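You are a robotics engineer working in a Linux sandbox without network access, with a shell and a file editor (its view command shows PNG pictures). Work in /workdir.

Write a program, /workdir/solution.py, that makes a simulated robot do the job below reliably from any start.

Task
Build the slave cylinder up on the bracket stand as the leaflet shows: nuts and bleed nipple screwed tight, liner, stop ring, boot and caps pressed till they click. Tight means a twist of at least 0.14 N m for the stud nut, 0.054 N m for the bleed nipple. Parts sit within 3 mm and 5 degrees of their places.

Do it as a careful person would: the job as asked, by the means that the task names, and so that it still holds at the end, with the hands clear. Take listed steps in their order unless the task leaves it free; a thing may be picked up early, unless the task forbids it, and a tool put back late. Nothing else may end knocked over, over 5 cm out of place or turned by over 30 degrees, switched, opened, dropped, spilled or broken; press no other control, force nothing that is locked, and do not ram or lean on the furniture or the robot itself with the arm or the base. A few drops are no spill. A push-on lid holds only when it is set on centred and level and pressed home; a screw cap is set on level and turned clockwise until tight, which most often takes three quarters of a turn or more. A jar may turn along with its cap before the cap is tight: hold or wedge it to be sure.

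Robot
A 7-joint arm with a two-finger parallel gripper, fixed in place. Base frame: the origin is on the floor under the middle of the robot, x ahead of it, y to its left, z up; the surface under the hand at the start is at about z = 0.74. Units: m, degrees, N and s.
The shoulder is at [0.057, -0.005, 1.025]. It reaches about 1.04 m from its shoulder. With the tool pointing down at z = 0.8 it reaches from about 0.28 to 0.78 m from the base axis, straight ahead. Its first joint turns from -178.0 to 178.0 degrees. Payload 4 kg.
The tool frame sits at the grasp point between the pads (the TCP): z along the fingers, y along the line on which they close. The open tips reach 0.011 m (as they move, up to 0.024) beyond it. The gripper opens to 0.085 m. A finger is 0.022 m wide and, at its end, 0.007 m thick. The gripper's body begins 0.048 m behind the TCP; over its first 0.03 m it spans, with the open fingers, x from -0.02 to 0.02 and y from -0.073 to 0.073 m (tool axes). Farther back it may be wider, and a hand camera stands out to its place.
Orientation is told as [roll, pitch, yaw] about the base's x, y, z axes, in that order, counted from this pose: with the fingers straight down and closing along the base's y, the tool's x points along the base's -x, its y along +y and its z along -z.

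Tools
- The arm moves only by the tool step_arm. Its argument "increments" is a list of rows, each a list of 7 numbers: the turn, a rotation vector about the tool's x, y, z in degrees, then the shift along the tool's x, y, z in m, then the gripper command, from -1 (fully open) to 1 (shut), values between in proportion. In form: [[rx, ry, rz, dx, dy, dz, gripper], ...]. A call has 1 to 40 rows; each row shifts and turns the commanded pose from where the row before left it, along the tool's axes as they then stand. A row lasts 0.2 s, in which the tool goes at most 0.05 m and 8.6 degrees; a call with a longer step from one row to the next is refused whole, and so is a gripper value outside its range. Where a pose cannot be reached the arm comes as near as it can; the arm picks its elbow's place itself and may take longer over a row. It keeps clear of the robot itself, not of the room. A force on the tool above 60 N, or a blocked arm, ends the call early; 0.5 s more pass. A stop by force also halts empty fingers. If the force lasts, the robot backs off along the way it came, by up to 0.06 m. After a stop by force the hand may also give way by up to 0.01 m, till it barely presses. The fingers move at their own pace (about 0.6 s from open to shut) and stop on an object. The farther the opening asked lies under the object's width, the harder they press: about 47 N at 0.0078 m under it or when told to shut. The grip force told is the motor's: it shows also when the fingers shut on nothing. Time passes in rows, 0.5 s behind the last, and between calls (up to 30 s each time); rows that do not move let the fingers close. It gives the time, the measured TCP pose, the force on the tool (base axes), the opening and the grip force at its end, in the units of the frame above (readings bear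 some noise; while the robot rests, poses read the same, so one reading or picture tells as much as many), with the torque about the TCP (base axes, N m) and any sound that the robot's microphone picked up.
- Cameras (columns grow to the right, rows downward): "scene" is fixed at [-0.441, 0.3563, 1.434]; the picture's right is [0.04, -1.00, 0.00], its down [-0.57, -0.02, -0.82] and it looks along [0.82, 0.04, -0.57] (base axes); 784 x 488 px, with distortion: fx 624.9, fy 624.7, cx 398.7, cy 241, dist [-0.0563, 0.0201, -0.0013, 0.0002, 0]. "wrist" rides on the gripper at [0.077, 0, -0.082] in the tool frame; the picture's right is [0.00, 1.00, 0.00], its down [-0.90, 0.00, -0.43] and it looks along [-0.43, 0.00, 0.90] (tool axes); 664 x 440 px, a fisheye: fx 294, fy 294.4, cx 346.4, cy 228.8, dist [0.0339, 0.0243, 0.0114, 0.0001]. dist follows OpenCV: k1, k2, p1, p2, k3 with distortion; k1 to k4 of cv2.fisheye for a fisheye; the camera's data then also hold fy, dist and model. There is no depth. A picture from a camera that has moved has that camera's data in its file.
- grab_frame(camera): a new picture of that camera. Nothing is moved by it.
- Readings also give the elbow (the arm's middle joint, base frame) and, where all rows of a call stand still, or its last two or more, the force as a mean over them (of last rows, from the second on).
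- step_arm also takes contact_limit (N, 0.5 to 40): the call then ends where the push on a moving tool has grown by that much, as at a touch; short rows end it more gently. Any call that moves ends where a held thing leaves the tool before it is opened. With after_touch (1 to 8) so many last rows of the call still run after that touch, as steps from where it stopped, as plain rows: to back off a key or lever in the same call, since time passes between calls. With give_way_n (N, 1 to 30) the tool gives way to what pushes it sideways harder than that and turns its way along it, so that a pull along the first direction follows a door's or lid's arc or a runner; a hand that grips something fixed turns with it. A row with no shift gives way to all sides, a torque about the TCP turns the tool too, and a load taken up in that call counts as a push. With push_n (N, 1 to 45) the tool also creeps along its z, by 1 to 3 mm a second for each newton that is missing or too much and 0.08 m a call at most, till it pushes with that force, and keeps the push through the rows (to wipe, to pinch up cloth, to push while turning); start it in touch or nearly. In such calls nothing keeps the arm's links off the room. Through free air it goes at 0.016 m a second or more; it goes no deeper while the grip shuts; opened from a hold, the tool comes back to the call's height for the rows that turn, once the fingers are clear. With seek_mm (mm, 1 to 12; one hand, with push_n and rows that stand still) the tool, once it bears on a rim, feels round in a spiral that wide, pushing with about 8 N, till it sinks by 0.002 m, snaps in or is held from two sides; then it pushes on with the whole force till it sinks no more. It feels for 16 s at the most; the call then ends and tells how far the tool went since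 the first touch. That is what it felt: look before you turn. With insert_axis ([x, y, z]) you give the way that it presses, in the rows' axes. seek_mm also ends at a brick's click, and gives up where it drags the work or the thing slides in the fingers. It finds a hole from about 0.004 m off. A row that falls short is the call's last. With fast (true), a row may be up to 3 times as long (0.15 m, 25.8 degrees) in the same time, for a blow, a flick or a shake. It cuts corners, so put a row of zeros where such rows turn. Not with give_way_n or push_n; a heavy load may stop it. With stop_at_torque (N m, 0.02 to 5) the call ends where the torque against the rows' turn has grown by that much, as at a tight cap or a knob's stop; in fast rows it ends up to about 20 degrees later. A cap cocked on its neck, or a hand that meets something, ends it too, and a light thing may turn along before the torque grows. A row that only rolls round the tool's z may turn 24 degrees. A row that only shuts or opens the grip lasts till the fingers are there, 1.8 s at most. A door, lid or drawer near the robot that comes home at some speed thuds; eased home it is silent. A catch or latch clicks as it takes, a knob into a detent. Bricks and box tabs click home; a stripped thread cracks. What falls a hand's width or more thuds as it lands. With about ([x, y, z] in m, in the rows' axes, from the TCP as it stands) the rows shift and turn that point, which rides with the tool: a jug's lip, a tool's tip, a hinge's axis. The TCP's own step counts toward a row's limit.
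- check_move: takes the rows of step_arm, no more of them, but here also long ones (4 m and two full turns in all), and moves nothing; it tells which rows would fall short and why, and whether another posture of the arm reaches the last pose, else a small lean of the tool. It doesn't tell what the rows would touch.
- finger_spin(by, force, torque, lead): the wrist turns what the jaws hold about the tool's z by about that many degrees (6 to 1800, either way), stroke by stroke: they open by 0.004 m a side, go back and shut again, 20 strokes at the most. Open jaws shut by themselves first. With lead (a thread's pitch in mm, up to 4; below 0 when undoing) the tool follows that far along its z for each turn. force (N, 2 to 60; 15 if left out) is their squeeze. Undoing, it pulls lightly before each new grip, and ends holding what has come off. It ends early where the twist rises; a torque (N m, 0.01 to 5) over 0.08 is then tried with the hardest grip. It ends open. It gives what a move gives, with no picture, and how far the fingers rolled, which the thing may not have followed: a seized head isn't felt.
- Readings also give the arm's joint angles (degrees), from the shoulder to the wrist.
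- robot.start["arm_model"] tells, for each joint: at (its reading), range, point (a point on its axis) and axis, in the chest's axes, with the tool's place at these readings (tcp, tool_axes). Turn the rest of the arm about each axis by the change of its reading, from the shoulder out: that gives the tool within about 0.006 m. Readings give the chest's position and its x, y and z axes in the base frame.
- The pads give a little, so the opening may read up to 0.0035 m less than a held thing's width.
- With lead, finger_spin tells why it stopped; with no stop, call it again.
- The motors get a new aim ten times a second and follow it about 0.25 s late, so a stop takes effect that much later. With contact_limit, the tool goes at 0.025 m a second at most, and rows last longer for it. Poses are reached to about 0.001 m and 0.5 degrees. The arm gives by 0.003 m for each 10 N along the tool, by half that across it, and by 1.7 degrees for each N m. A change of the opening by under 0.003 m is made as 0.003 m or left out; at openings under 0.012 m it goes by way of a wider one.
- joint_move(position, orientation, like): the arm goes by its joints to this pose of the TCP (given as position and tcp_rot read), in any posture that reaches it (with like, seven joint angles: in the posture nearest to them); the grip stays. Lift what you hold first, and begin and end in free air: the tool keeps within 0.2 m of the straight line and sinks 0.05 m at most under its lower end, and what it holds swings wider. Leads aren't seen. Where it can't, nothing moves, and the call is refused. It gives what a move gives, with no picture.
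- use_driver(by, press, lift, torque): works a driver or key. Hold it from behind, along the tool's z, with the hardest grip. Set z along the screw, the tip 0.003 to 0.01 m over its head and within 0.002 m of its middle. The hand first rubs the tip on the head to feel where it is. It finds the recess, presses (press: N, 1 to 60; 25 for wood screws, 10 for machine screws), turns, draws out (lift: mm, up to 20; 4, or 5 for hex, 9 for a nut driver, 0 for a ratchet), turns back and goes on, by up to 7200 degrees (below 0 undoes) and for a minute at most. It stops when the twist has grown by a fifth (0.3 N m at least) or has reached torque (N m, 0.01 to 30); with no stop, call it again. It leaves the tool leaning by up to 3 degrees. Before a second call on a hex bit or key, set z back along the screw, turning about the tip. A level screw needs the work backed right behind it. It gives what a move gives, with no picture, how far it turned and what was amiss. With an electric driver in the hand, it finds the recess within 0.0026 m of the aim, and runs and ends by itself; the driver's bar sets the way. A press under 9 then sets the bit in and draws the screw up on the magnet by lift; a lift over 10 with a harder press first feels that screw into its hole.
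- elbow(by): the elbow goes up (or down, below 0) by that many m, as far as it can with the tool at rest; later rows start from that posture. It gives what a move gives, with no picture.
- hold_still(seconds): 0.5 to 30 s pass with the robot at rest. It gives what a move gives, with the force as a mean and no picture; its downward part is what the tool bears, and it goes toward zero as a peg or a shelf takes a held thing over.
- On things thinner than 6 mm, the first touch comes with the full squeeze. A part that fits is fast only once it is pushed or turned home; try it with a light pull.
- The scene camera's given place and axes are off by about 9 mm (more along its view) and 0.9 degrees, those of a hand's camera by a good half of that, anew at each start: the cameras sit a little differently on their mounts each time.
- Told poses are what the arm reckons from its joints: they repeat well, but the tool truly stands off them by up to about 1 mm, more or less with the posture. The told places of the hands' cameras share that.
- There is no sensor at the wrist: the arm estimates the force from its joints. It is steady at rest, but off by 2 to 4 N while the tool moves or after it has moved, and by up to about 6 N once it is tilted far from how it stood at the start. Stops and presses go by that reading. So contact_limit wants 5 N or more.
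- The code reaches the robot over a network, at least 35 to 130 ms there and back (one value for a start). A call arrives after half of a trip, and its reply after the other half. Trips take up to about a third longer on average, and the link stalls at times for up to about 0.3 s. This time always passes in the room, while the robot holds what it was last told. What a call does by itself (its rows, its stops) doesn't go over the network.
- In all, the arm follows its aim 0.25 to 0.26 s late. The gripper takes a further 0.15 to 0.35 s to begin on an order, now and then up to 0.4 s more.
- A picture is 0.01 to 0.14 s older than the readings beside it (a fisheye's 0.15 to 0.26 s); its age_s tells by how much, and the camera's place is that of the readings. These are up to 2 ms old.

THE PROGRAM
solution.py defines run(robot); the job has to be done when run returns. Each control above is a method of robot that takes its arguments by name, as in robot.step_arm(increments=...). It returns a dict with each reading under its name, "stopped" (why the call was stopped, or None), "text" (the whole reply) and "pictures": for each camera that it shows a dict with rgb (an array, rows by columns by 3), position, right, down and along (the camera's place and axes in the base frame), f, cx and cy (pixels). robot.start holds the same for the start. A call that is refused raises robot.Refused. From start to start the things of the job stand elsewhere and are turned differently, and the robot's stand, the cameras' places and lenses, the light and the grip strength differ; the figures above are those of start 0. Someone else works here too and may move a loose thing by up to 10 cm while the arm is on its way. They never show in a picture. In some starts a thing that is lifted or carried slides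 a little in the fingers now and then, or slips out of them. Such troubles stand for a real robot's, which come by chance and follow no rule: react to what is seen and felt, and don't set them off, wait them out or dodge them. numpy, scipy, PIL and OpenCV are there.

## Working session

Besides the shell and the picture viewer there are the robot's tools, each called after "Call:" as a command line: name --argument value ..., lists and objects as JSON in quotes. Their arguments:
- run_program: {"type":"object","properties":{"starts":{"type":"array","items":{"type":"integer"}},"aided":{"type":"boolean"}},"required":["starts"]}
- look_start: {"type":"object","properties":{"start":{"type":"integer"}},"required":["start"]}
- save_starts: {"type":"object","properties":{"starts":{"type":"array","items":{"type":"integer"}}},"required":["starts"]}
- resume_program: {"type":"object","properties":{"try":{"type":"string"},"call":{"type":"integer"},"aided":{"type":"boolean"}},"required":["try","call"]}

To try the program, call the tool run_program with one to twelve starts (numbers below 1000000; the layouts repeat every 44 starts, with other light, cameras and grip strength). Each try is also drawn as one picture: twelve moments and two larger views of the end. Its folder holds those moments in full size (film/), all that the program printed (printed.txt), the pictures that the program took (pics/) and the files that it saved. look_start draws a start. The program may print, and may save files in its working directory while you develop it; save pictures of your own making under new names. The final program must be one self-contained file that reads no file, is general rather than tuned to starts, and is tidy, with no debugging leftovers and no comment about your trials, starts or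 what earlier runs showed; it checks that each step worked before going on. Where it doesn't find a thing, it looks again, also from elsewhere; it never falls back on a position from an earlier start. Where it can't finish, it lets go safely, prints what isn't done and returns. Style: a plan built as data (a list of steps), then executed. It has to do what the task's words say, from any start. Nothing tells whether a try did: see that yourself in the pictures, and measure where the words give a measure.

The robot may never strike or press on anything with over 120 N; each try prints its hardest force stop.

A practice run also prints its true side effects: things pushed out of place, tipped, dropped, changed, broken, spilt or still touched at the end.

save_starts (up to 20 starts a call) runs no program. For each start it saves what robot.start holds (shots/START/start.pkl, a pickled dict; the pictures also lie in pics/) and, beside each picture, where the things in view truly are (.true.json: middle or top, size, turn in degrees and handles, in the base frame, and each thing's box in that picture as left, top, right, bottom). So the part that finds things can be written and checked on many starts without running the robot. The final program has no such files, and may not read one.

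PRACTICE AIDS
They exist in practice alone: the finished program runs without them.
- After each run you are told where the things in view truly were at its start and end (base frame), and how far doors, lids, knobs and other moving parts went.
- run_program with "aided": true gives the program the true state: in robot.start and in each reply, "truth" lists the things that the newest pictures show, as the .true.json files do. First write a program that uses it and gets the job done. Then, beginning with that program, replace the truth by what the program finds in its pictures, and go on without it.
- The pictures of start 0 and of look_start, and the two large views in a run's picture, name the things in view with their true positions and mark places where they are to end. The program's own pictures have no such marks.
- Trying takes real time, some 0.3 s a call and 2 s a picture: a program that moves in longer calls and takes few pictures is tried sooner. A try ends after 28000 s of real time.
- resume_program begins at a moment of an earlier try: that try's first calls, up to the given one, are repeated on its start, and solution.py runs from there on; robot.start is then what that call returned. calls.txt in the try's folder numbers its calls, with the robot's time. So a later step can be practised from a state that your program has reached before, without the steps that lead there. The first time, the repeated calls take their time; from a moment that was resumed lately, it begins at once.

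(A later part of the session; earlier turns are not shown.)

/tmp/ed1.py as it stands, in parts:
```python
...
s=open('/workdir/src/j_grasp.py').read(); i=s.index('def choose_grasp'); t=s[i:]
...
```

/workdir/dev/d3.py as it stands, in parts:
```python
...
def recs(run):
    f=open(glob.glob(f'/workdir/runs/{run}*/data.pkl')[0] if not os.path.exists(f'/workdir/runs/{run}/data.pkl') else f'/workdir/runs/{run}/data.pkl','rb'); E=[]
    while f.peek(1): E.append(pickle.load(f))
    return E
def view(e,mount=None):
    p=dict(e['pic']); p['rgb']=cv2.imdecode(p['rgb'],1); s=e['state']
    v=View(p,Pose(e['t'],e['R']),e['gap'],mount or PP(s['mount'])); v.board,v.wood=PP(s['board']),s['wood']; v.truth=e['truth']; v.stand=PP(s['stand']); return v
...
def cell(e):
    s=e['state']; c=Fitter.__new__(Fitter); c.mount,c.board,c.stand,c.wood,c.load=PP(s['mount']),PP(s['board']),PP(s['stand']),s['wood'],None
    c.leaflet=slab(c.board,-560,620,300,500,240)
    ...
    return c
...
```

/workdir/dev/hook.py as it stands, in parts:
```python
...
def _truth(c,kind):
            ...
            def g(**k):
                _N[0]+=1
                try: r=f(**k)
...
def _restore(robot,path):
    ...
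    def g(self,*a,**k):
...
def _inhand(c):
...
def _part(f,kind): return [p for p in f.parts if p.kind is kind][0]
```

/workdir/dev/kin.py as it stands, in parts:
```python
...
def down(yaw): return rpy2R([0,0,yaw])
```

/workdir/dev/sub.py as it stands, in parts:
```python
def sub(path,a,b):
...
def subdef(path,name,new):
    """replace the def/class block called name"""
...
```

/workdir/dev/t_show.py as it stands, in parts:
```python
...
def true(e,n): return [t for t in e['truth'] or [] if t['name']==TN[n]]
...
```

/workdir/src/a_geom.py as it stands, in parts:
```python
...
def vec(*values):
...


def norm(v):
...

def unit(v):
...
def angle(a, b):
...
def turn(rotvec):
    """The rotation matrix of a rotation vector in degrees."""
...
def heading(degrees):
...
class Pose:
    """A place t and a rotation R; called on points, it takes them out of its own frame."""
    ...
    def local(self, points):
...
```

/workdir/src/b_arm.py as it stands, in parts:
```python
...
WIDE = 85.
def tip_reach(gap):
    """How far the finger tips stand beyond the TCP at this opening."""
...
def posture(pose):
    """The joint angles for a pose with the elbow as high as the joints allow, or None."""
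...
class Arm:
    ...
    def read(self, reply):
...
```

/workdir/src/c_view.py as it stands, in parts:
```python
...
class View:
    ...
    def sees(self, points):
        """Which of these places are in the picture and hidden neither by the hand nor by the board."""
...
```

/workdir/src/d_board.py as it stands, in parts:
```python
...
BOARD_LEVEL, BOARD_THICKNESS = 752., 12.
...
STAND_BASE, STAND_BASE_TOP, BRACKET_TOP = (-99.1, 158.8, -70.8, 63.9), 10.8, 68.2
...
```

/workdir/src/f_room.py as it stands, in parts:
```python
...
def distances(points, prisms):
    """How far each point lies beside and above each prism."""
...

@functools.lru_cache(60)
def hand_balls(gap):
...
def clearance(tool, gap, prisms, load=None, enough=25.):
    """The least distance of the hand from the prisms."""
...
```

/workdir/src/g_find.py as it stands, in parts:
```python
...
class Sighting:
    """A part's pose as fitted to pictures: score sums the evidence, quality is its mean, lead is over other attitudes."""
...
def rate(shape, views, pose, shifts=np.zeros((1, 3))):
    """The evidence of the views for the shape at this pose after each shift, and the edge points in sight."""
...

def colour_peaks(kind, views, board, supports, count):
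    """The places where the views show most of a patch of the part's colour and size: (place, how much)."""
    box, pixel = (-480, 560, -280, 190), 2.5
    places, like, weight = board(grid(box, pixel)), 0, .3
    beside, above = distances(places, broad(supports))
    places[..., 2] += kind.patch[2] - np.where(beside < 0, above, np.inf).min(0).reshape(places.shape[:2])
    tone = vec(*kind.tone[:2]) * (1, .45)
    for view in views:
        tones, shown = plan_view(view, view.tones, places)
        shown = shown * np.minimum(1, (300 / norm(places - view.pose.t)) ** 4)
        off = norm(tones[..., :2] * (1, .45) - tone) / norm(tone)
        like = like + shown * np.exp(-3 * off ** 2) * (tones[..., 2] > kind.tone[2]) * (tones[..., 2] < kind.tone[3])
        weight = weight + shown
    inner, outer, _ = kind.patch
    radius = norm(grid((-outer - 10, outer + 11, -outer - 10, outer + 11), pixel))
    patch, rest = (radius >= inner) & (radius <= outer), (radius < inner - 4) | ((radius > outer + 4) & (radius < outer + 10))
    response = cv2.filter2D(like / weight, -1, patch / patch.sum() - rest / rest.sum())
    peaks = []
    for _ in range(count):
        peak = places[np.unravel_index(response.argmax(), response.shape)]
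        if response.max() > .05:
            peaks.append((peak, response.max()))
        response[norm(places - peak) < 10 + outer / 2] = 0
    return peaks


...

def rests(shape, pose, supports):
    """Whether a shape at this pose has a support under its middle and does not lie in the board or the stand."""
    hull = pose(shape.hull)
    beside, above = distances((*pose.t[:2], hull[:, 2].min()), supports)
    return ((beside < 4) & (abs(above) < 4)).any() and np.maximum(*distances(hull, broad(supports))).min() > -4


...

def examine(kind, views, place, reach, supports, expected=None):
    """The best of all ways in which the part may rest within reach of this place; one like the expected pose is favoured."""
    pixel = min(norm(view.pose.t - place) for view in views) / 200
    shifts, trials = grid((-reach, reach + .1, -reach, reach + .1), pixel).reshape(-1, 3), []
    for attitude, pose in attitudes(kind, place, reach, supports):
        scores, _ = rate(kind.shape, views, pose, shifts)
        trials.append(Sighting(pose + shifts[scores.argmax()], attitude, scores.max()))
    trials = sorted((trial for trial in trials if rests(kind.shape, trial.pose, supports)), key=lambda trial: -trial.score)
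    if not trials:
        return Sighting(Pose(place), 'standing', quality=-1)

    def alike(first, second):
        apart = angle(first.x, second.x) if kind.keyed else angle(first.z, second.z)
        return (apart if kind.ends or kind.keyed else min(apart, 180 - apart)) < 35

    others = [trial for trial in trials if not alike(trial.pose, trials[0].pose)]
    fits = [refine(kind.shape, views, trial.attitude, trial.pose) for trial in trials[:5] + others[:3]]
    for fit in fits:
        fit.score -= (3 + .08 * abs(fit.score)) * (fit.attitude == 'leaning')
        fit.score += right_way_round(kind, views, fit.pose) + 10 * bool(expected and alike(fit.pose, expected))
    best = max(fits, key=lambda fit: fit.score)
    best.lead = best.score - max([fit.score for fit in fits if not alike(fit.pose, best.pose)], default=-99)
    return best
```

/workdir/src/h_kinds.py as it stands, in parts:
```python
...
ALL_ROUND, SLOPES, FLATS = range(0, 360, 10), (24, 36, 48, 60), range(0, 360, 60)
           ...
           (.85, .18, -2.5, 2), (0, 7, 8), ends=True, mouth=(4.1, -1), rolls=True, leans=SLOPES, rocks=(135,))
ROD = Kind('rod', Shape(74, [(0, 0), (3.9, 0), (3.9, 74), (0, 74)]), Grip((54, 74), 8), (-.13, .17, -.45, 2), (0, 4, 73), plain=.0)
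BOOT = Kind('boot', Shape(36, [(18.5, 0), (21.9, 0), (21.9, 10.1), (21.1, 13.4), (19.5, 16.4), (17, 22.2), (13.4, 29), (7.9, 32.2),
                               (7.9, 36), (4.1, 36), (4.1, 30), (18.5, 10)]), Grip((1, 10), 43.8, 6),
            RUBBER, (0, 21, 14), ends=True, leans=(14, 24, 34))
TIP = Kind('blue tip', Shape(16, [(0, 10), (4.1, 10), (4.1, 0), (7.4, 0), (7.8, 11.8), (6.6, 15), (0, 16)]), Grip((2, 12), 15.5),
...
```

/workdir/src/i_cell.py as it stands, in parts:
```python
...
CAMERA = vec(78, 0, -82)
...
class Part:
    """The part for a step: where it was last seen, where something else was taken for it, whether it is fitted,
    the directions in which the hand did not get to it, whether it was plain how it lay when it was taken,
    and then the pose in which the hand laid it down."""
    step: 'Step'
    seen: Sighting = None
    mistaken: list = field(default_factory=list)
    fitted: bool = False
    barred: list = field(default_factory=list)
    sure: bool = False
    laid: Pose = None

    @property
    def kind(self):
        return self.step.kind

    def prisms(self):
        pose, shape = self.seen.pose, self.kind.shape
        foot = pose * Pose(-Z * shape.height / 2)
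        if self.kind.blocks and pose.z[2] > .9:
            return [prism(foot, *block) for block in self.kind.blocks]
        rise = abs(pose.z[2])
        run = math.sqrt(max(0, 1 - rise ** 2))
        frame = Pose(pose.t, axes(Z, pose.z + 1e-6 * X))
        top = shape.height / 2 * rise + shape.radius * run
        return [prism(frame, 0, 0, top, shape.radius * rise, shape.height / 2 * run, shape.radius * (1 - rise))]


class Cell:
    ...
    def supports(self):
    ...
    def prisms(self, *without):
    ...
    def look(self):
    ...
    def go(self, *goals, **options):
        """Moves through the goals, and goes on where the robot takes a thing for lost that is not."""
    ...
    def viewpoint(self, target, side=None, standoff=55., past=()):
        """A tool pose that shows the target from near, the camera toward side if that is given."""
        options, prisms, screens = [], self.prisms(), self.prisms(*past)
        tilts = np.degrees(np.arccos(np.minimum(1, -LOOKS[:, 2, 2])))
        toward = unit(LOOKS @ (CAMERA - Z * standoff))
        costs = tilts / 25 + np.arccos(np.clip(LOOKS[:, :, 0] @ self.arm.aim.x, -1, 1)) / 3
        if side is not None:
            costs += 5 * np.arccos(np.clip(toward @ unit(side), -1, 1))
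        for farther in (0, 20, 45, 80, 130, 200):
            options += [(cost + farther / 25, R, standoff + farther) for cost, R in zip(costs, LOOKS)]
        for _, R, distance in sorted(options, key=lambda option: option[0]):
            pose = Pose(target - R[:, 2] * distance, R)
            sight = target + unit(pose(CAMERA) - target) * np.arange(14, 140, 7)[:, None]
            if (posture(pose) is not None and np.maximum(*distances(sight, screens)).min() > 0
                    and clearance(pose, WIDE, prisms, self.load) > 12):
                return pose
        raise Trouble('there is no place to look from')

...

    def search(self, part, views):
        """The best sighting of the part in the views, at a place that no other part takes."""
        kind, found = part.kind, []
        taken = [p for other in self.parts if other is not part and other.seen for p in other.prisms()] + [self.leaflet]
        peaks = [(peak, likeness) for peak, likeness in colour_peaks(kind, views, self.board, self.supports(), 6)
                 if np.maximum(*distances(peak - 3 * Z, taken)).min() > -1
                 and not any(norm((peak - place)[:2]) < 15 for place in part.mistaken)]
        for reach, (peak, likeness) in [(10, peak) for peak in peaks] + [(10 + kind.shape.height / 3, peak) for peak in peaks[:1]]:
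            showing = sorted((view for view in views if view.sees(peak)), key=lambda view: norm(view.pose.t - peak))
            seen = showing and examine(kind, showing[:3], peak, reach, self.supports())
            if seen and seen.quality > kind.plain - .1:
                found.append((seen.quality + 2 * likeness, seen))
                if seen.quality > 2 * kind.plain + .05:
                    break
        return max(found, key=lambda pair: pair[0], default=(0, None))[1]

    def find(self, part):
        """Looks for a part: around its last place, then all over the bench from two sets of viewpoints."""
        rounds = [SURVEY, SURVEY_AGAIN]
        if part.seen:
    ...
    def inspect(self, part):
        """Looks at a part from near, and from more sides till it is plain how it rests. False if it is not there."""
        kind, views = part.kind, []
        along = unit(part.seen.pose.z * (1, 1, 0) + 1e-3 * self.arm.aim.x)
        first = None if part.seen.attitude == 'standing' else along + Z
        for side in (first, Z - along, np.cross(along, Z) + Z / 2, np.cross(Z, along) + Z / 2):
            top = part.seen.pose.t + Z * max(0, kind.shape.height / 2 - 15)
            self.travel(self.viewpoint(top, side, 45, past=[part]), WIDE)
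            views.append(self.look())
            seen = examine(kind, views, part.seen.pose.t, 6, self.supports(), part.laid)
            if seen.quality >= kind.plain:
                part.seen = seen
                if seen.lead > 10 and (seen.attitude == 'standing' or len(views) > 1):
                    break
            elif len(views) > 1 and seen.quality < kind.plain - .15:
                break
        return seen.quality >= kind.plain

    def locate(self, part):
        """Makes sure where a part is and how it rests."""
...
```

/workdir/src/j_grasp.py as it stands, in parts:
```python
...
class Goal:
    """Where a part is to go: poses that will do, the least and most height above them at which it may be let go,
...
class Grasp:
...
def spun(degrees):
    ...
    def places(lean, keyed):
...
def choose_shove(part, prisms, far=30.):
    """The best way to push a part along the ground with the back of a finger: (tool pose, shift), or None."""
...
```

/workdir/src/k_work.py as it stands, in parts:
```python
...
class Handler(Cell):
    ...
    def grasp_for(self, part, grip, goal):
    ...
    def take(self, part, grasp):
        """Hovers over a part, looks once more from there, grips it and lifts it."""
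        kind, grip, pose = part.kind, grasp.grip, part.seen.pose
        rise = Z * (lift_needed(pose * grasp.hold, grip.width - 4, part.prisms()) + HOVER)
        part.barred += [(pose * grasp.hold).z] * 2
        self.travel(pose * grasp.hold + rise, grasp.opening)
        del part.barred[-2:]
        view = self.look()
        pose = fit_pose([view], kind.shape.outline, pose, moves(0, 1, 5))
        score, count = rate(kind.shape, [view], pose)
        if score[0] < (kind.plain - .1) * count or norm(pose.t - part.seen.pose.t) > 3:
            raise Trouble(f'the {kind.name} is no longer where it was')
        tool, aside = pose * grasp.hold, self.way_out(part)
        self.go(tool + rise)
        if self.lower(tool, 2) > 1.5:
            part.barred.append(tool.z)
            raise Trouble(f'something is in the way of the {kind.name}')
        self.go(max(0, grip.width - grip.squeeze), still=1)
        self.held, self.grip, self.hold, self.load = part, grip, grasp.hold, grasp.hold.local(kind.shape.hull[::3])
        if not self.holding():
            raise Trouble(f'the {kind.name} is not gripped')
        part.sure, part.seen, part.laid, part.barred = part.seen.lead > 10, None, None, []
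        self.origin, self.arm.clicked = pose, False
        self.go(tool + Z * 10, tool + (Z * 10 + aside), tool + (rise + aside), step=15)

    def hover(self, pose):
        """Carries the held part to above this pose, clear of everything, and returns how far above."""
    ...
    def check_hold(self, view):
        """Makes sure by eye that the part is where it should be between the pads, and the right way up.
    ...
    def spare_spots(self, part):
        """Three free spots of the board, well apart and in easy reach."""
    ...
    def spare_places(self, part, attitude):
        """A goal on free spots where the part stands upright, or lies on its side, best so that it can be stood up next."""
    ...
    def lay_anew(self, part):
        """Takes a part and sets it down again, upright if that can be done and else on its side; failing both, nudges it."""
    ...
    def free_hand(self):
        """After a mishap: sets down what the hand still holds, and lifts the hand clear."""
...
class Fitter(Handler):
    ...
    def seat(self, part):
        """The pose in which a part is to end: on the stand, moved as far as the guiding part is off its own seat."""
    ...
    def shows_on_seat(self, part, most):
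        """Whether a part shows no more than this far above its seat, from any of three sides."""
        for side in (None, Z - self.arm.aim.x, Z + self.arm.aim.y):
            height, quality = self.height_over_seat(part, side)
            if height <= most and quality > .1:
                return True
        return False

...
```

View /workdir/pics/t.png

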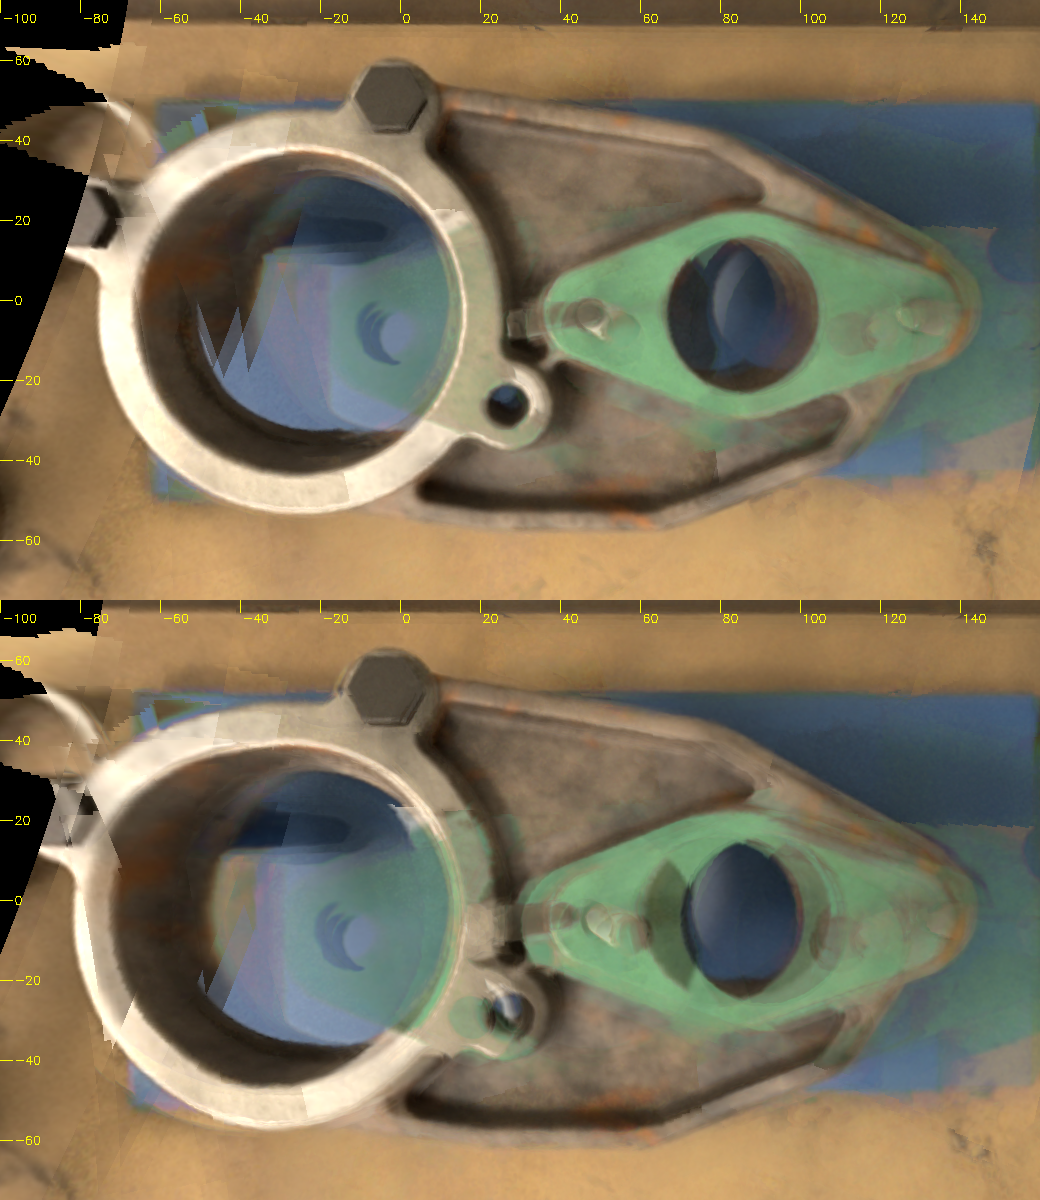

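```bash
cd /workdir/runs && cat 044_start*/log.txt 045_start*/log.txt | grep height_over_seat | python3 -c "
import sys,re,collections
D=collections.defaultdict(list)
for l in sys.stdin:
    m=re.search(r'height_over_seat (.*) dz (-?\d+) q (-?[\d.]+) true (\[.*\]|None) ?(\d*)',l)
    n,dz,q,t,tl=m.groups(); t=[float(x) for x in t.strip('[]').split()] if t!='None' else None
    ok=t and abs(t[0])<4.5 and abs(t[1])<4.5 and abs(t[2])<3
    D[n].append((bool(ok),float(q),int(dz),t,tl))
for n,v in D.items():
    print(n,'OK',' '.join('%.2f%s'%(q,'/%d'%dz if dz>2 else '') for ok,q,dz,t,tl in sorted(v,key=lambda x:x[1]) if ok)[:110])
    print('    BAD',[(q,dz,t and [round(x) for x in t],tl) for ok,q,dz,t,tl in v if not ok][:14])
"; cd /workdir/dev; ./G 045_start22 "TROUBLE set_in gasket" 16 0 190
```

```text
gasket OK 0.50 0.52 0.54 0.55 0.55 0.56 0.56 0.56 0.57 0.58 0.59 0.60 0.60 0.60 0.63 0.63 0.64 0.66 0.66 0.69 0.70 0.71 
    BAD [(0.17, 0, [-2, 32, 8], '36'), (0.18, 1, [-2, 31, 7], '36')]
liner OK 0.76 0.81 0.91 0.94 0.95 0.96 0.98 0.98 0.99 0.99 1.01 1.02 1.02 1.02 1.03 1.03 1.04 1.04 1.04 1.06 1.06 1.08 
    BAD [(0.39, 6, [-1, 0, 6], '8'), (-0.12, 3, [1, 0, 10], '86'), (-0.16, -2, [0, -1, 10], '86'), (-0.16, -2, [1, 0, 10], '86')]
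barrel OK 0.43 0.46 0.46 0.47 0.49 0.49 0.50 0.50 0.51 0.51 0.51 0.56 0.57 0.58 0.59 0.59 0.60
    BAD [(0.43, 0, [5, -2, 0], '0'), (0.59, 0, [4, 2, 0], '0'), (0.51, 0, [5, 1, 0], '0'), (0.46, 0, [5, -2, 0], '0'), (0.64, 0, [5, 2, 1], '0')]
washer OK 0.20 0.22 0.27 0.36 0.38 0.41 0.42 0.42 0.43 0.44 0.45 0.45 0.45 0.45 0.47 0.47 0.48/3 0.48 0.48 0.49 0.49 0.4
    BAD []
piston OK 0.39 0.44 0.44 0.47 0.49 0.49 0.51 0.51 0.55 0.60 0.60 0.60 0.60 0.60 0.61 0.63 0.63 0.67 0.70
    BAD []
stop ring OK 0.66 0.66 0.66 0.66 0.67 0.72 0.72 0.74 0.75 0.77 0.77 0.77 0.78 0.79 0.82 0.83 0.83 0.86 0.88
    BAD []
red cap OK 0.55 0.61 0.68 0.69 0.73/3 0.79 0.80 0.81 0.88 0.91 0.93 0.95 0.96/3
    BAD [(-0.13, 1, [4, -63, -95], '48'), (0.03, 1, [3, -65, -95], '48'), (0.03, 0, [4, -63, -96], '48'), (-0.26, 0, [-109, 122, -87], '180'), (-0.01, 1, [-109, 121, -88], '180'), (0.02, 0, [-108, 122, -87], '180'), (-0.1, 0, [8, -12, -28], '71'), (0.09, 0, [8, -14, -28], '71'), (0.09, -1, [9, -13, -28], '71')]
rod OK 0.22 0.33 0.36 0.38 0.39 0.40 0.41 0.48 0.51 0.52 0.55 0.57 0.63
    BAD []
boot OK 0.17 0.20 0.24 0.25 0.30 0.32 0.34 0.34 0.34 0.35 0.37 0.43 0.53
    BAD []
blue tip OK -0.26 0.35 0.48/3 0.50/5 0.53 0.57 0.59 0.62/3 0.63 0.65 0.65 0.68 0.71 0.83
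    BAD [(-0.05, 0, [-18, 66, -79], '134'), (-0.25, 1, [-18, 65, -81], '134'), (-0.3, 0, [-17, 64, -80], '134')]
bleed nipple OK 
    BAD [(-0.21, 0, [-12, -110, -86], '90'), (-0.17, 5, [-12, -111, -86], '90'), (-0.17, 2, [-12, -110, -86], '90'), (-0.23, 0, [2, -109, -86], '90'), (-0.13, -1, [2, -110, -86], '90'), (-0.22, 2, [3, -110, -86], '90'), (-0.21, 0, [-128, -37, -86], '90'), (-0.2, -2, [-129, -39, -86], '90'), (-0.25, 2, [-128, -38, -86], '90'), (-0.12, -2, [-14, 25, -21], '139'), (-0.16, -1, [-14, 23, -20], '139'), (-0.23, 2, [-13, 24, -20], '139')]
33 TROUBLE set_in gasket a move was stopped: the held thing left the tool; the commanded pose is now the measured one | tip [74.7 3.7 125.1] tilt 10 gap 48.4 sq 0 F [1.4 -0.1 0.9] ng left th
37 lower short 0.0 tip [84.3 -3.5 73.7] tilt 0 gap 72.5 sq 0 F [-0.1 0.1 0.3] p8
39 straighten gasket False p8
41 tb gasket True m 0.62 seat [0. -0. 0.] p9
41 hos gasket dz 0 q 0.17 true [-2.2 31.6 7.7] 36 p9
43 tb gasket True m 0.63 seat [0. -0. 0.] p10
43 hos gasket dz 1 q 0.18 true [-2.3 31.2 7.4] 36 p10
46 inspect liner True standing [-177.2 39.2 8.3] tilt 0 q 0.75 lead 340 err [-0.6 0.2 0.1] 0 p11
46 grasp_for liner skew0 cost 2.4 tilt 0->0 open 85 drop 7.3 p11
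52 lower short 0.0 tip [-177. 38.9 12.3] tilt 0 gap 85.3 sq 0 F [1.1 0.2 0.8] p12
58 tb liner True m 0.64 seat [-0. 0. 0.] INHAND [0.4 0.3 0.2] tilt 0/0 p13
60 lower short 0.0 tip [-25.6 -3.1 69.3] tilt 0 gap 79.7 sq 49 F [-2.3 0.5 0.7] p13
60 work_in short 0.0 tip [-25.6 -3.1 69.3] tilt 0 gap 79.7 sq 49 F [-2.3 0.5 0.7] p13
62 set_in liner tip [-25.4 -3.9 88.] tilt 0 gap 85.3 sq 0 F [-0.5 0.8 -1.6] p13
67 lower short 5.6 tip [-25.3 -3.2 70.3] tilt 0 gap 65.1 sq 0 F [1.5 -1.3 0.9] STOP p13
68 level liner tip [-25. -3.8 104.1] tilt 0 gap 65.1 sq 0 F [0. 0.1 -0.4] p13
71 lower short 21.6 tip [-25.2 -3.6 70.3] tilt 0 gap 65.1 sq 0 F [0.5 -0.1 0.7] STOP p13
```

```bash
cd /workdir/runs && grep -H TROUBLE 04[2345]_start*/log.txt | grep -E "left the tool|slipped|slid|not gripped" | sed -E 's/ +/ /g; s/log.txt: ?[0-9]+ [0-9]+ TROUBLE//; s/a move was stopped: //; s/; the commanded pose is now the measured one//; s/F \[.*pic/pic/' | cut -c1-190; ls -d 04[2345]_start* | wc -l
```

```text
042_start4/ take cup seal stopped in row 1: the held thing left the tool | tip [ 348.4 -148. 10. ] tilt 0 gap 21.6 sq 3 pic 39 ['[ 348.8 -148.5 5.1] 0 -27.0']
042_start4/ take boot the boot is not gripped | tip [355.8 -3.7 2.4] tilt 0 gap 40.3 sq 1 pic 84 ['[357.4 -3.9 19.1] 0 161.0']
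042_start8/ take cup seal stopped in row 2: the held thing left the tool | tip [423.8 -12.1 1.8] tilt 0 gap 22.0 sq 4 pic 39 ['[425.1 -11.8 5.3] 0 13.0']
044_start0/ set_in red cap the held thing left the tool | tip [128.8 -58.8 149.6] tilt 61 gap 8.8 sq 0 pic 64 ['[ 439.4 -155.1 -4.5] 88 -139.0']
044_start15/ set_in bleed nipple the bleed nipple has slid in the fingers | tip [ 82.5 -34.1 125.6] tilt 80 gap 12.5 sq 31 pic 57 ['[ 83. -34. 124.1] 2 -162.0']
044_start15/ set_in bleed nipple the bleed nipple has slid in the fingers | tip [ 82.7 -34.5 125.9] tilt 80 gap 12.5 sq 28 pic 69 ['[ 83.2 -34.5 125.2] 2 -40.0']
044_start15/ set_in rod the rod has slid in the fingers | tip [ 90.6 -4.5 177.2] tilt 20 gap 8.1 sq 42 pic 88 ['[ 86.5 -4.7 145.8] 0 -140.0']
044_start2/ set_in bleed nipple the bleed nipple has slid in the fingers | tip [ 88.6 -33.9 126.3] tilt 80 gap 12.5 sq 27 pic 51 ['[ 89.1 -34.7 124.9] 1 112.0']
044_start22/ set_in washer the washer has slid in the fingers | tip [ 47.2 -3.3 108.7] tilt 0 gap 17.0 sq 36 pic 26 ['[127. -3.4 78.5] 0 105.0', '[ 47.8 -2.9 120.5] 1 83.0']
044_start38/ set_in liner the held thing left the tool | tip [-25.2 -2.6 128.4] tilt 0 gap 66.3 sq 0 pic 12 ['[-185.4 30.9 7.7] 0 -90.0']
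044_start9/ take cup seal stopped in row 2: the held thing left the tool | tip [349.6 -60. 2.5] tilt 0 gap 21.6 sq 11 pic 37 ['[350.6 -60.2 4.9] 0 25.0']
044_start9/ take cup seal stopped in row 2: the held thing left the tool | tip [349.7 -61.2 2.8] tilt 0 gap 20.9 sq 9 pic 39 ['[349.9 -60.9 4.9] 0 24.0']
044_start9/ set_in rod the rod has slid in the fingers | tip [ 84.1 0.7 177.3] tilt 20 gap 7.9 sq 57 pic 63 ['[ 85.2 -2.9 146.1] 0 -45.0']
045_start11/ take bleed nipple the bleed nipple is not gripped | tip [277.6 -79.7 13.7] tilt 20 gap 0.0 sq 43 pic 54 ['[276.4 -81.3 6.5] 90 -171.0']
045_start13/ take spring the spring is not gripped | tip [297.4 59.6 10.7] tilt 0 gap 20.3 sq 0 pic 34 ['[299.7 60.2 17. ] 0 151.0']
045_start13/ set_in cup seal the cup seal has slid in the fingers | tip [ 85.1 -3.6 126.1] tilt 0 gap 21.2 sq 5 pic 52 ['[ 84.1 -3.7 126.9] 180 75.0']
045_start14/ take liner stopped in row 3: the held thing left the tool | tip [-184.4 29.9 30.7] tilt 0 gap 68.4 sq 0 pic 12 ['[-183.9 30.3 7.7] 0 -90.0']
045_start14/ set_in cup seal the held thing left the tool | tip [158.1 -35.8 124.6] tilt 0 gap 18.1 sq 0 pic 44 ['[ 303.3 -168.2 4.3] 0 -55.0']
045_start14/ take cup seal stopped in row 2: the held thing left the tool | tip [173.9 -46.1 4.5] tilt 0 gap 21.5 sq 12 pic 53 ['[174.9 -45.5 4.3] 0 -78.0']
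045_start2/ take boot stopped in row 5: the held thing left the tool | tip [307.2 69.5 54.2] tilt 10 gap 37.7 sq 0 pic 62 ['[307.7 70.4 17.8] 0 149.0']
045_start22/ set_in gasket the held thing left the tool | tip [ 74.7 3.7 125.1] tilt 10 gap 48.4 sq 0 pic 8 ['[-304.1 35. 9.1] 0 -45.0']
045_start38/ set_in barrel stopped in row 3: the held thing left the tool | tip [-185.7 -80.5 197.2] tilt 0 gap 27.9 sq 0 pic 16 ['[-184. -77.1 41.3] 0 -90.0']
045_start5/ take bleed nipple the bleed nipple is not gripped | tip [252.2 -50.7 10.1] tilt 20 gap 0.0 sq 54 pic 49 ['[253. -54.6 5.7] 90 151.0']
045_start5/ take bleed nipple the bleed nipple is not gripped | tip [253.5 -56.3 10.1] tilt 20 gap 0.0 sq 54 pic 52 ['[253.7 -61. 5.7] 90 139.0']
045_start8/ take bleed nipple the bleed nipple is not gripped | tip [ -89.3 -172.8 13.6] tilt 20 gap 0.0 sq 45 pic 52 ['[ -87.9 -170.5 8.2] 90 -52.0']
29
```

```bash
cd /workdir && cp -r src /tmp/src_bak5 && cat > /tmp/e2.py <<'E'
import sys; sys.path.insert(0,'/workdir/dev')
from sub import *
K='src/k_work.py'; I='src/i_cell.py'; G='src/g_find.py'; H='src/h_kinds.py'; L='src/l_plan.py'; J='src/j_grasp.py'; F='src/f_room.py'
sub(G,'''def rests(shape, pose, supports):''','''def tumbled(kind, views, place, shifts):
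    """The likeliest sightings of a part that may lie at any tilt and height, as it does when it has fallen on the bracket."""
    shape = kind.shape
    step = 15 if kind.keyed else np.clip(250 / max(shape.radius, shape.height / 2), 7, 22)
    turns = [turn(heading(way) * tilt) @ turn(Z * spin)
             for tilt in np.arange(0, 46 if kind.keyed else 181 if kind.ends else 91, step) for spin in kind.spins[::2]
             for way in np.linspace(0, 360, 2 + int(360 / step * math.sin(math.radians(tilt))))[1:]]
    turns.sort(key=lambda R: -sum(rate(shape, [view], Pose(place, R), shifts)[0].max() for view in views[:2 - kind.keyed]))
    shifts = (shifts + Z * np.arange(-12, 12.1, 1.2)[:, None, None]).reshape(-1, 3)
    for R in turns[:24]:
        scores, _ = rate(shape, views, Pose(place, R), shifts)
        yield Sighting(Pose(place + shifts[scores.argmax()], R), 'leaning', scores.max())


def rests(shape, pose, supports):''')
sub(G,'''def examine(kind, views, place, reach, supports, expected=None):
    """The best of all ways in which the part may rest within reach of this place; one like the expected pose is favoured."""''',
'''def examine(kind, views, place, reach, supports, expected=None, fallen=False):
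    """The best of all ways in which the part may rest within reach of this place; one like the expected pose is favoured."""''')
sub(G,'''    trials = sorted((trial for trial in trials if rests(kind.shape, trial.pose, supports)), key=lambda trial: -trial.score)
''','''    trials = [trial for trial in trials if rests(kind.shape, trial.pose, supports)]
    if fallen and len(views) > 1 and place[2] > BOARD_LEVEL + BRACKET_TOP - 15:
        trials += tumbled(kind, views, place, shifts)
    trials.sort(key=lambda trial: -trial.score)
''')
sub(I,"    laid: Pose = None\n","    laid: Pose = None\n    fallen: bool = False\n")
sub(I,"examine(kind, showing[:3], peak, reach, self.supports())","examine(kind, showing[:3], peak, reach, self.supports(), None, part.fallen)")
sub(I,"self.supports(), part.laid)","self.supports(), part.laid, part.fallen)")
E
python /tmp/e2.py; cat dev/lib.py | head -30; cat > dev/t_f.py <<'E'
from t_show import *
import time
def test(r,n,ks):
    E=recs(r); c=cell(E[ks[-1]]); part=[p for p in c.parts if p.kind.name==n and not p.fitted][0]; part.fallen=True; part.seen=None
    V=[view(E[k]) for k in ks]; t=[true(E[k],n) for k in ks if true(E[k],n)][-1][0]; T=vec(*t['centre'])*1000
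    print(r,n,'true',c.stand.local(T),t['tilt'],'dist',[round(norm(v.pose.t-T)) for v in V])
    print('  peaks',[(c.stand.local(p).round(),round(l,2)) for p,l in colour_peaks(part.kind,V,c.board,c.supports(),6)])
    t0=time.time(); s=c.search(part,V)
    print('  ->',s and (s.attitude,c.stand.local(s.pose.t).round(1),round(angle(s.pose.z,Z)),round(s.quality,2),round(s.lead)),round(time.time()-t0),'s')
    return E,V,s
if __name__=='__main__':
  for r in ('045_start2','045_start7','045_start31','044_start38'):
    E=recs(r); print(r,[(k,e['name']) for k,e in enumerate(E) if k and e['name']!=E[k-1]['name']][-40:][:0])
    import itertools
    print([(k0[0][0],len(k0),n) for n,g in itertools.groupby(enumerate(E),key=lambda x:x[1]['name']) for k0 in [list(g)] if n.startswith('find')][:8])
E
cd dev; python t_f.py
```

```text
import glob,pickle,json,sys,time,os
exec(''.join(open(f).read() for f in sorted(glob.glob('/workdir/src/*.py'))))
from mont import mont
np.set_printoptions(suppress=True,linewidth=200,precision=2)
def truth0(s):
    th={}
    for c in('scene','wrist'):
        for t in json.load(open(f'/workdir/shots/{s%44}/pics/000_{c}.true.json'))['things']: th[(t['name'],tuple(t.get('centre',[])))]=t
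    return list(th.values())
def true_board(s):
    g=[t for t in truth0(s) if 'gasket' in t['name']][0]; R=turn(Z*g['yaw']); o=vec(*g['centre'])*1000-R@vec(-303,35,0)
    o=R@(np.round(R.T@o/50)*50); return Pose((o[0],o[1],752),R)
def blocks_on(v,im,blocks,proj):
    for b in blocks:
        for i,j in itertools.combinations(range(8),2):
            if bin(i^j).count('1')==1:
                q=proj(v.tool(np.linspace(b[i],b[j],8))); cv2.polylines(im,[(q*16).astype(np.int32)],False,(255,0,255),1,cv2.LINE_AA,4)
CAM=Pose((77,0,-82),np.array([[0,1,0],[-.9023,0,-.4311],[-.4311,0,.9023]]).T)
def load(d):
    """views of a dataset run: list of (name, picture, tool, gap, truth)"""
    out=[]
    if os.path.exists(d+'/data.pkl'):
        f=open(d+'/data.pkl','rb'); E=[]
        while f.peek(1):
            e=pickle.load(f); E+=e if isinstance(e,list) else [e]
        for e in E:
            p=dict(e['pic']); p['rgb']=cv2.imdecode(p['rgb'],1); out.append((e['name'],p,Pose(e['t'],e['R']),e['gap'],e.get('truth')))
        return out
    for f in sorted(glob.glob(d+'/pics/*_wrist.json'))[1:]:
        j=json.load(open(f)); j['rgb']=cv2.imread(f[:-4]+'png')[...,::-1]
045_start2 []
[(79, 17, 'find blue tip'), (99, 31, 'find blue tip'), (133, 31, 'find blue tip'), (167, 31, 'find blue tip'), (201, 31, 'find blue tip'), (235, 31, 'find blue tip'), (269, 31, 'find blue tip'), (302, 17, 'find blue tip')]
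045_start7 []
[(71, 3, 'find red cap'), (77, 23, 'find red cap'), (103, 23, 'find red cap'), (129, 23, 'find red cap'), (154, 23, 'find red cap'), (180, 23, 'find red cap'), (206, 23, 'find red cap'), (232, 17, 'find red cap')]
045_start31 []
[(58, 9, 'find bleed nipple'), (69, 9, 'find bleed nipple'), (80, 3, 'find bleed nipple'), (85, 3, 'find bleed nipple'), (90, 3, 'find bleed nipple'), (95, 9, 'find bleed nipple'), (106, 3, 'find bleed nipple'), (111, 3, 'find bleed nipple')]
044_start38 []
[(18, 73, 'find liner')]
```

```bash
cd /workdir/dev && cat > t_f2.py <<'E'
from t_f import *
for r,n,ks in (('045_start2','blue tip',[79,80,81]),('045_start2','blue tip',list(range(82,88))),('045_start2','blue tip',list(range(88,96))),('045_start7','red cap',[71,72,73]),('045_start7','red cap',list(range(77,80))),('045_start31','bleed nipple',[58,59,60]),('045_start31','bleed nipple',list(range(61,67))),('044_start38','liner',[18,19,20]),('045_start22','gasket',[9,10,13])):
    test(r,n,ks)
E
python t_f2.py
```

```text
045_start2 blue tip true [27.9  30.4  70.65] 134 dist [221, 183, 170]
  peaks [(array([29., 29., 78.]), np.float64(0.68)), (array([149.,  52.,  21.]), np.float64(0.35)), (array([152.,   2.,  21.]), np.float64(0.3)), (array([152., -55.,  21.]), np.float64(0.3)), (array([-81., 186.,  -1.]), np.float64(0.27)), (array([107.,  35.,  78.]), np.float64(0.27))]
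  -> ('leaning', array([27.8, 30.1, 71.8]), 135, np.float64(0.61), 56) 12 s
045_start2 blue tip true [27.9  30.4  70.65] 134 dist [405, 332, 189, 364, 521, 460]
  peaks [(array([24., 29., 78.]), np.float64(0.55)), (array([152.,  15.,  21.]), np.float64(0.32)), (array([-41.,  54.,  21.]), np.float64(0.3)), (array([97., 55., 21.]), np.float64(0.27)), (array([47., 54., 21.]), np.float64(0.27)), (array([-81.,  54.,  21.]), np.float64(0.27))]
  -> ('leaning', array([27.7, 29.6, 70.7]), 134, np.float64(0.69), 48) 2 s
045_start2 blue tip true [27.9  30.4  70.65] 134 dist [427, 265, 265, 264, 276, 288, 441, 417]
  peaks [(array([24., 27., 78.]), np.float64(0.57)), (array([-88.,   4.,  21.]), np.float64(0.35)), (array([-91.,  19.,  21.]), np.float64(0.33)), (array([-40., -63.,  21.]), np.float64(0.33)), (array([ 20., -66.,  21.]), np.float64(0.32)), (array([-88., -11.,  21.]), np.float64(0.31))]
  -> ('leaning', array([27.1, 30. , 71.2]), 133, np.float64(0.57), 43) 7 s
045_start7 red cap true [101.48 -39.47  75.87] 71 dist [163, 174, 183]
  peaks [(array([105., -38.,  76.]), np.float64(0.61)), (array([115., -71.,  19.]), np.float64(0.25)), (array([145., -43.,  19.]), np.float64(0.18)), (array([107., -76.,   8.]), np.float64(0.11)), (array([122., -76.,   8.]), np.float64(0.07)), (array([-93., 187.,  -4.]), np.float64(0.06))]
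  -> ('leaning', array([102. , -38.8,  76.5]), 69, np.float64(0.29), 1) 7 s
045_start7 red cap true [101.48 -39.47  75.87] 71 dist [172, 172, 171]
  peaks [(array([102., -38.,  76.]), np.float64(0.71)), (array([135., -41.,  19.]), np.float64(0.25)), (array([102., -71.,  19.]), np.float64(0.23)), (array([107., -78.,   8.]), np.float64(0.11)), (array([130., -38.,  76.]), np.float64(0.11))]
  -> ('leaning', array([101.9, -38.7,  76.8]), 67, np.float64(0.39), 5) 8 s
045_start31 bleed nipple true [ 59.52 -29.28  72.31] 139 dist [192, 177, 168]
  peaks [(array([ 60., -27.,  76.]), np.float64(0.56)), (array([85., 38., 76.]), np.float64(0.5)), (array([125.,  -4.,  76.]), np.float64(0.27)), (array([45., 75.,  8.]), np.float64(0.22)), (array([48., -2., 76.]), np.float64(0.21)), (array([120.,  78.,   8.]), np.float64(0.21))]
  -> ('leaning', array([ 59.3, -28.9,  73.4]), 141, np.float64(-0.04), 3) 14 s
045_start31 bleed nipple true [ 59.52 -29.28  72.31] 139 dist [416, 360, 192, 341, 469, 403]
  peaks [(array([85., 35., 76.]), np.float64(0.39)), (array([ 60., -30.,  76.]), np.float64(0.39)), (array([128.,  -2.,  76.]), np.float64(0.33)), (array([48.,  0., 76.]), np.float64(0.23)), (array([ 90., -35.,  76.]), np.float64(0.11)), (array([143., -27.,  19.]), np.float64(0.09))]
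  -> ('leaning', array([ 80.7, -32.8,  81.3]), 142, np.float64(0.05), 3) 10 s
044_start38 liner true [-24.88  -2.32  69.98] 86 dist [175, 175, 176]
  peaks [(array([ 96., 187.,   3.]), np.float64(0.2)), (array([153., 177.,   3.]), np.float64(0.16)), (array([-52., 158.,   3.]), np.float64(0.16)), (array([-10.,  93.,  15.]), np.float64(0.15)), (array([211., 187.,   3.]), np.float64(0.14)), (array([145., 110.,   3.]), np.float64(0.14))]
  -> None 1 sTraceback (most recent call last):
  File "/workdir/dev/t_f2.py", line 3, in <module>
    test(r,n,ks)
    ~~~~^^^^^^^^
  File "/workdir/dev/t_f.py", line 4, in test
    E=recs(r); c=cell(E[ks[-1]]); part=[p for p in c.parts if p.kind.name==n and not p.fitted][0]; part.fallen=True; part.seen=None
                                       ~~~~~~~~~~~~~~~~~~~~~~~~~~~~~~~~~~~~~~~~~~~~~~~~~~~~~~~^^^
IndexError: list index out of range
```

```bash
cd /workdir && cat > /tmp/e3.py <<'E'
import sys; sys.path.insert(0,'/workdir/dev')
from sub import *
K='src/k_work.py'; I='src/i_cell.py'; G='src/g_find.py'; H='src/h_kinds.py'; L='src/l_plan.py'; J='src/j_grasp.py'; F='src/f_room.py'
sub(F,'''@functools.lru_cache(60)''','''def in_sight(eye, target, prisms):
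    """Whether no prism stands between the eye and a small thing at the target."""
    return np.maximum(*distances(target + unit(eye - target) * np.arange(14, 140, 7)[:, None], prisms)).min() > 0


@functools.lru_cache(60)''')
sub(I,'''            sight = target + unit(pose(CAMERA) - target) * np.arange(14, 140, 7)[:, None]
            if (posture(pose) is not None and np.maximum(*distances(sight, screens)).min() > 0
                    and clearance(pose, WIDE, prisms, self.load) > 12):
''','''            if posture(pose) is not None and in_sight(pose(CAMERA), target, screens) and clearance(pose, WIDE, prisms, self.load) > 12:
''')
subdef(I,'search','''    def search(self, part, views):
        """The best sighting of the part in the views, at a place that no other part takes."""
        kind, supports, found = part.kind, self.supports(), []
        taken = [p for other in self.parts if other is not part and other.seen for p in other.prisms()] + [self.leaflet]

        def free(place):
            return np.maximum(*distances(place, taken)).min() > -1 and all(norm((place - old)[:2]) > 15 for old in part.mistaken)

        peaks = [(peak, likeness) for peak, likeness in colour_peaks(kind, views, self.board, supports, 6) if free(peak - 3 * Z)]
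        for reach, (peak, likeness) in [(10, peak) for peak in peaks] + [(10 + kind.shape.height / 3, peak) for peak in peaks[:1]]:
            showing = sorted((view for view in views if view.sees(peak)), key=lambda view: norm(view.pose.t - peak))
            showing = [view for view in showing if not part.fallen or in_sight(view.pose.t, peak, supports + taken)] or showing
            seen = showing and examine(kind, showing[:3], peak, reach, supports, None, part.fallen)
            if seen and seen.quality > kind.plain - .1 and (not part.fallen or free(seen.pose.t)):
                found.append((seen.quality + 2 * likeness, seen))
                if seen.quality > 2 * kind.plain + .05:
                    break
        return max(found, key=lambda pair: pair[0], default=(0, None))[1]
''')
E
python /tmp/e3.py; cd dev; sed -i 's/ and not p.fitted\]\[0\]; part.fallen=True;/][0]; part.fitted=False; part.fallen=True;/; s/return E,V,s/return c,part,s/' t_f.py
cat > t_f2.py <<'E'
from t_f import *
for r,n,ks in (('045_start2','blue tip',[79,80,81]),('045_start7','red cap',list(range(77,80))),('045_start31','bleed nipple',[58,59,60]),('045_start31','bleed nipple',list(range(61,67))),('045_start22','gasket',[9,10,13])):
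    c,part,s=test(r,n,ks)
    if not s: continue
    part.seen=s; step=part.step; kind=part.kind; t0=time.time()
    def gr(g): return g and 'cost %.1f tilt %.0f->%.0f open %.0f tip %s'%(g.cost,tilt(part.seen.pose*g.hold),tilt(g.release*g.hold),g.opening,c.stand.local((part.seen.pose*g.hold)((0,0,tip_reach(g.grip.width)))))
    print('   direct',gr(c.grasp_for(part, kind.grip, Goal([c.seat(part) * spun(a) for a in step.spins], step.drop, step.slant))))
    tries = [(replace(kind.grip, spins=ALL_ROUND) if kind.rolls else kind.grip, 'standing')]
    if kind.rolls: tries += [(grip, 'lying') for grip in [tries[0][0]] + kind.skew_grips]
    for grip,att in tries: print('   ',att,grip.skew,gr(c.grasp_for(part,grip,c.spare_places(part,att))))
    sh=choose_shove(part,c.prisms(part)); print('   shove',sh and (c.stand.local(sh[0]((0,0,tip_reach(0)))),tilt(sh[0]),sh[1]@c.stand.R),round(time.time()-t0))
E
python t_f2.py | grep -v peaks
```

```text
045_start2 blue tip true [27.9  30.4  70.65] 134 dist [221, 183, 170]
  -> ('leaning', array([27.8, 30.1, 71.8]), 135, np.float64(0.61), 56) 10 s
   direct None
    standing 0.0 None
    lying 0.0 cost 4.0 tilt 15->30 open 28 tip [24.22 31.2  72.74]
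    lying 90 None
    lying 75 None
    lying 105 None
    lying 60 None
    lying 120 None
    lying 45 None
    lying 135 None
   shove (array([27.75, 52.84, 69.4 ]), 0.00011459347208369784, array([  0.08, -30.  ,   0.  ])) 23
045_start7 red cap true [101.48 -39.47  75.87] 71 dist [172, 172, 171]
  -> ('leaning', array([101.9, -38.7,  76.8]), 67, np.float64(0.39), 5) 6 s
   direct cost 7.4 tilt 16->60 open 20 tip [108.57 -39.77  74.81]
    standing 0.0 None
    lying 0.0 cost 2.6 tilt 14->10 open 24 tip [104.97 -38.94  74.36]
    lying 90 None
    lying 75 None
    lying 105 None
    lying 60 None
    lying 120 None
    lying 45 None
    lying 135 None
   shove (array([112.52, -21.51,  77.6 ]), 0.00011459347208369784, array([ -7.73, -28.99,   0.  ])) 58
045_start31 bleed nipple true [ 59.52 -29.28  72.31] 139 dist [192, 177, 168]
  -> ('leaning', array([ 59.3, -28.9,  73.4]), 141, np.float64(-0.04), 3) 13 s
   direct None
    standing 0.0 None
    lying 0.0 None
    lying 90 None
    lying 75 None
    lying 105 None
    lying 60 None
    lying 120 None
    lying 45 None
    lying 135 None
   shove None 47
045_start31 bleed nipple true [ 59.52 -29.28  72.31] 139 dist [416, 360, 192, 341, 469, 403]
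  -> ('leaning', array([ 61.5, -41.3,  76.3]), 70, np.float64(-0.04), 8) 12 s
   direct cost 5.7 tilt 11->60 open 21 tip [ 56.14 -39.95  72.01]
    standing 0.0 cost 4.8 tilt 21->50 open 21 tip [ 62.17 -41.26  74.04]
    lying 0.0 cost 2.0 tilt 10->10 open 18 tip [ 57.74 -40.31  72.75]
    lying 90 None
    lying 75 None
    lying 105 None
    lying 60 None
    lying 120 None
    lying 45 None
    lying 135 None
   shove (array([ 50.51, -20.45,  78.84]), 12.000000000539135, array([  0.19, -30.  ,   0.  ])) 15
045_start22 gasket true [61.91 17.02 76.44] 36 dist [133, 132, 123]
  -> ('leaning', array([60.4, 18.4, 80.6]), 34, np.float64(0.34), 94) 137 s
   direct None
    standing 0.0 None
   shove (array([20.67, -5.76, 69.4 ]), 0.00011459347208369784, array([21.21, 21.22,  0.  ])) 27
```

```bash
cd /workdir && cat > /tmp/e4.py <<'E'
import sys; sys.path.insert(0,'/workdir/dev')
from sub import *
K='src/k_work.py'; I='src/i_cell.py'; G='src/g_find.py'; H='src/h_kinds.py'; L='src/l_plan.py'; J='src/j_grasp.py'; F='src/f_room.py'
s=open('/workdir/'+I).read().replace('part.fallen','part.handled').replace('    fallen: bool = False\n','    handled: bool = False\n'); open('/workdir/'+I,'w').write(s)
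sub(I,'''    """The part for a step: where it was last seen, where something else was taken for it, whether it is fitted,
    the directions in which the hand did not get to it, whether it was plain how it lay when it was taken,
    and then the pose in which the hand laid it down."""''','''    """The part for a step, and what is known of it.

    seen: where it was last. mistaken: where something else was taken for it. barred: directions in which the hand
    did not get to it. sure: it was plain how it lay when it was taken. laid: the pose in which the hand then laid it down.
    handled: the hand has had it, so it may have fallen.
    """''')
sub(K,"        self.origin, self.arm.clicked = pose, False\n","        self.origin, self.arm.clicked, part.handled = pose, False, True\n")
sub(G,"def colour_peaks(kind, views, board, supports, count):","def colour_peaks(kind, patch, views, board, supports, count):")
sub(G,"places[..., 2] += kind.patch[2] -","inner, outer, height = patch\n    places[..., 2] += height -")
sub(G,"    inner, outer, _ = kind.patch\n","")
sub(G,"    patch, rest = (radius >= inner)","    spot, rest = (radius >= inner)")
sub(G,"patch / patch.sum() - rest","spot / spot.sum() - rest")
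sub(I,'''        peaks = [(peak, likeness) for peak, likeness in colour_peaks(kind, views, self.board, supports, 6) if free(peak - 3 * Z)]
        for reach, (peak, likeness) in [(10, peak) for peak in peaks] + [(10 + kind.shape.height / 3, peak) for peak in peaks[:1]]:
''','''        def leads(patch):
            peaks = [peak for peak in colour_peaks(kind, patch, views, self.board, supports, 6) if free(peak[0] - 3 * Z)]
            return [(10, *peak) for peak in peaks] + [(10 + kind.shape.height / 3, *peak) for peak in peaks[:1]]

        toppled = leads((0, 4, 6)) if kind is ROD and part.handled else []
        for reach, peak, likeness in [(35, *lead[1:]) for lead in toppled[:3]] + leads(kind.patch):
''')
sub(I,"if seen.lead > 10 and (seen.attitude == 'standing' or len(views) > 1):","if seen.lead > 10 and (len(views) > 1 or seen.attitude == 'standing' and not on_bracket(seen.pose.t)):")
sub(G,"place[2] > BOARD_LEVEL + BRACKET_TOP - 15:","on_bracket(place):")
sub(G,"def tumbled(kind,","def on_bracket(place):\n    return -15 < place[2] - BOARD_LEVEL - BRACKET_TOP < 25\n\n\ndef tumbled(kind,")
sub(K,"if height <= most and quality > .1:","if height <= most and quality > (.3 if part.kind.shape.radius > 30 else .1):")
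sub(H,"(0, 4, 73), plain=.0)","(0, 4, 73), rolls=True, plain=.0)")
sub(H,"ends=True, leans=(14, 24, 34))","ends=True, leans=(14, 24, 34), rocks=(116,))")
E
python /tmp/e4.py; sed -i 's/part.fallen/part.handled/; s/colour_peaks(part.kind,V/colour_peaks(part.kind,part.kind.patch,V/' dev/t_f.py
cat > exp/topple.py <<'E'

def run(robot):
    c=_restore(robot,'/workdir/runs/045_start5/state0021.pkl'); arm=c.arm
    for kind,lean in ((ROD,35),(BOOT,100)):
        part=_part(c,kind); c.locate(part)
        spot=c.spare_spots(part)[0]
        goal=Goal([Pose(spot+Z*(kind.shape.height/2+8),turn(Z*a)@turn(Y*lean)) for a in range(0,360,30)],(0,30))
        g=c.grasp_for(part,kind.grip,goal); c.take(part,g); c.hover(g.release); c.go(g.release*c.hold); c.go(70,still=5)
        try:
            c.free_hand(); c.locate(part)
            print(kind.name,_truth(c,kind))
            step=part.step
            g=c.grasp_for(part, kind.grip, Goal([c.seat(part) * spun(a) for a in step.spins], step.drop, step.slant))
            if g:
                c.take(part,g); c.hover(g.release); v=c.look(); c.check_hold(v); print(_inhand(c)); c.free_hand()
            else: c.lay_anew(part)
            c.locate(part); print(kind.name,_truth(c,kind))
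        except Trouble as e: print(e)
E
ls runs/045_start5/state00*; dev/mk.sh src/*.py dev/hook.py exp/topple.py
```

```text
runs/045_start5/state0021.pkl
runs/045_start5/state0041.pkl
runs/045_start5/state0083.pkl
```

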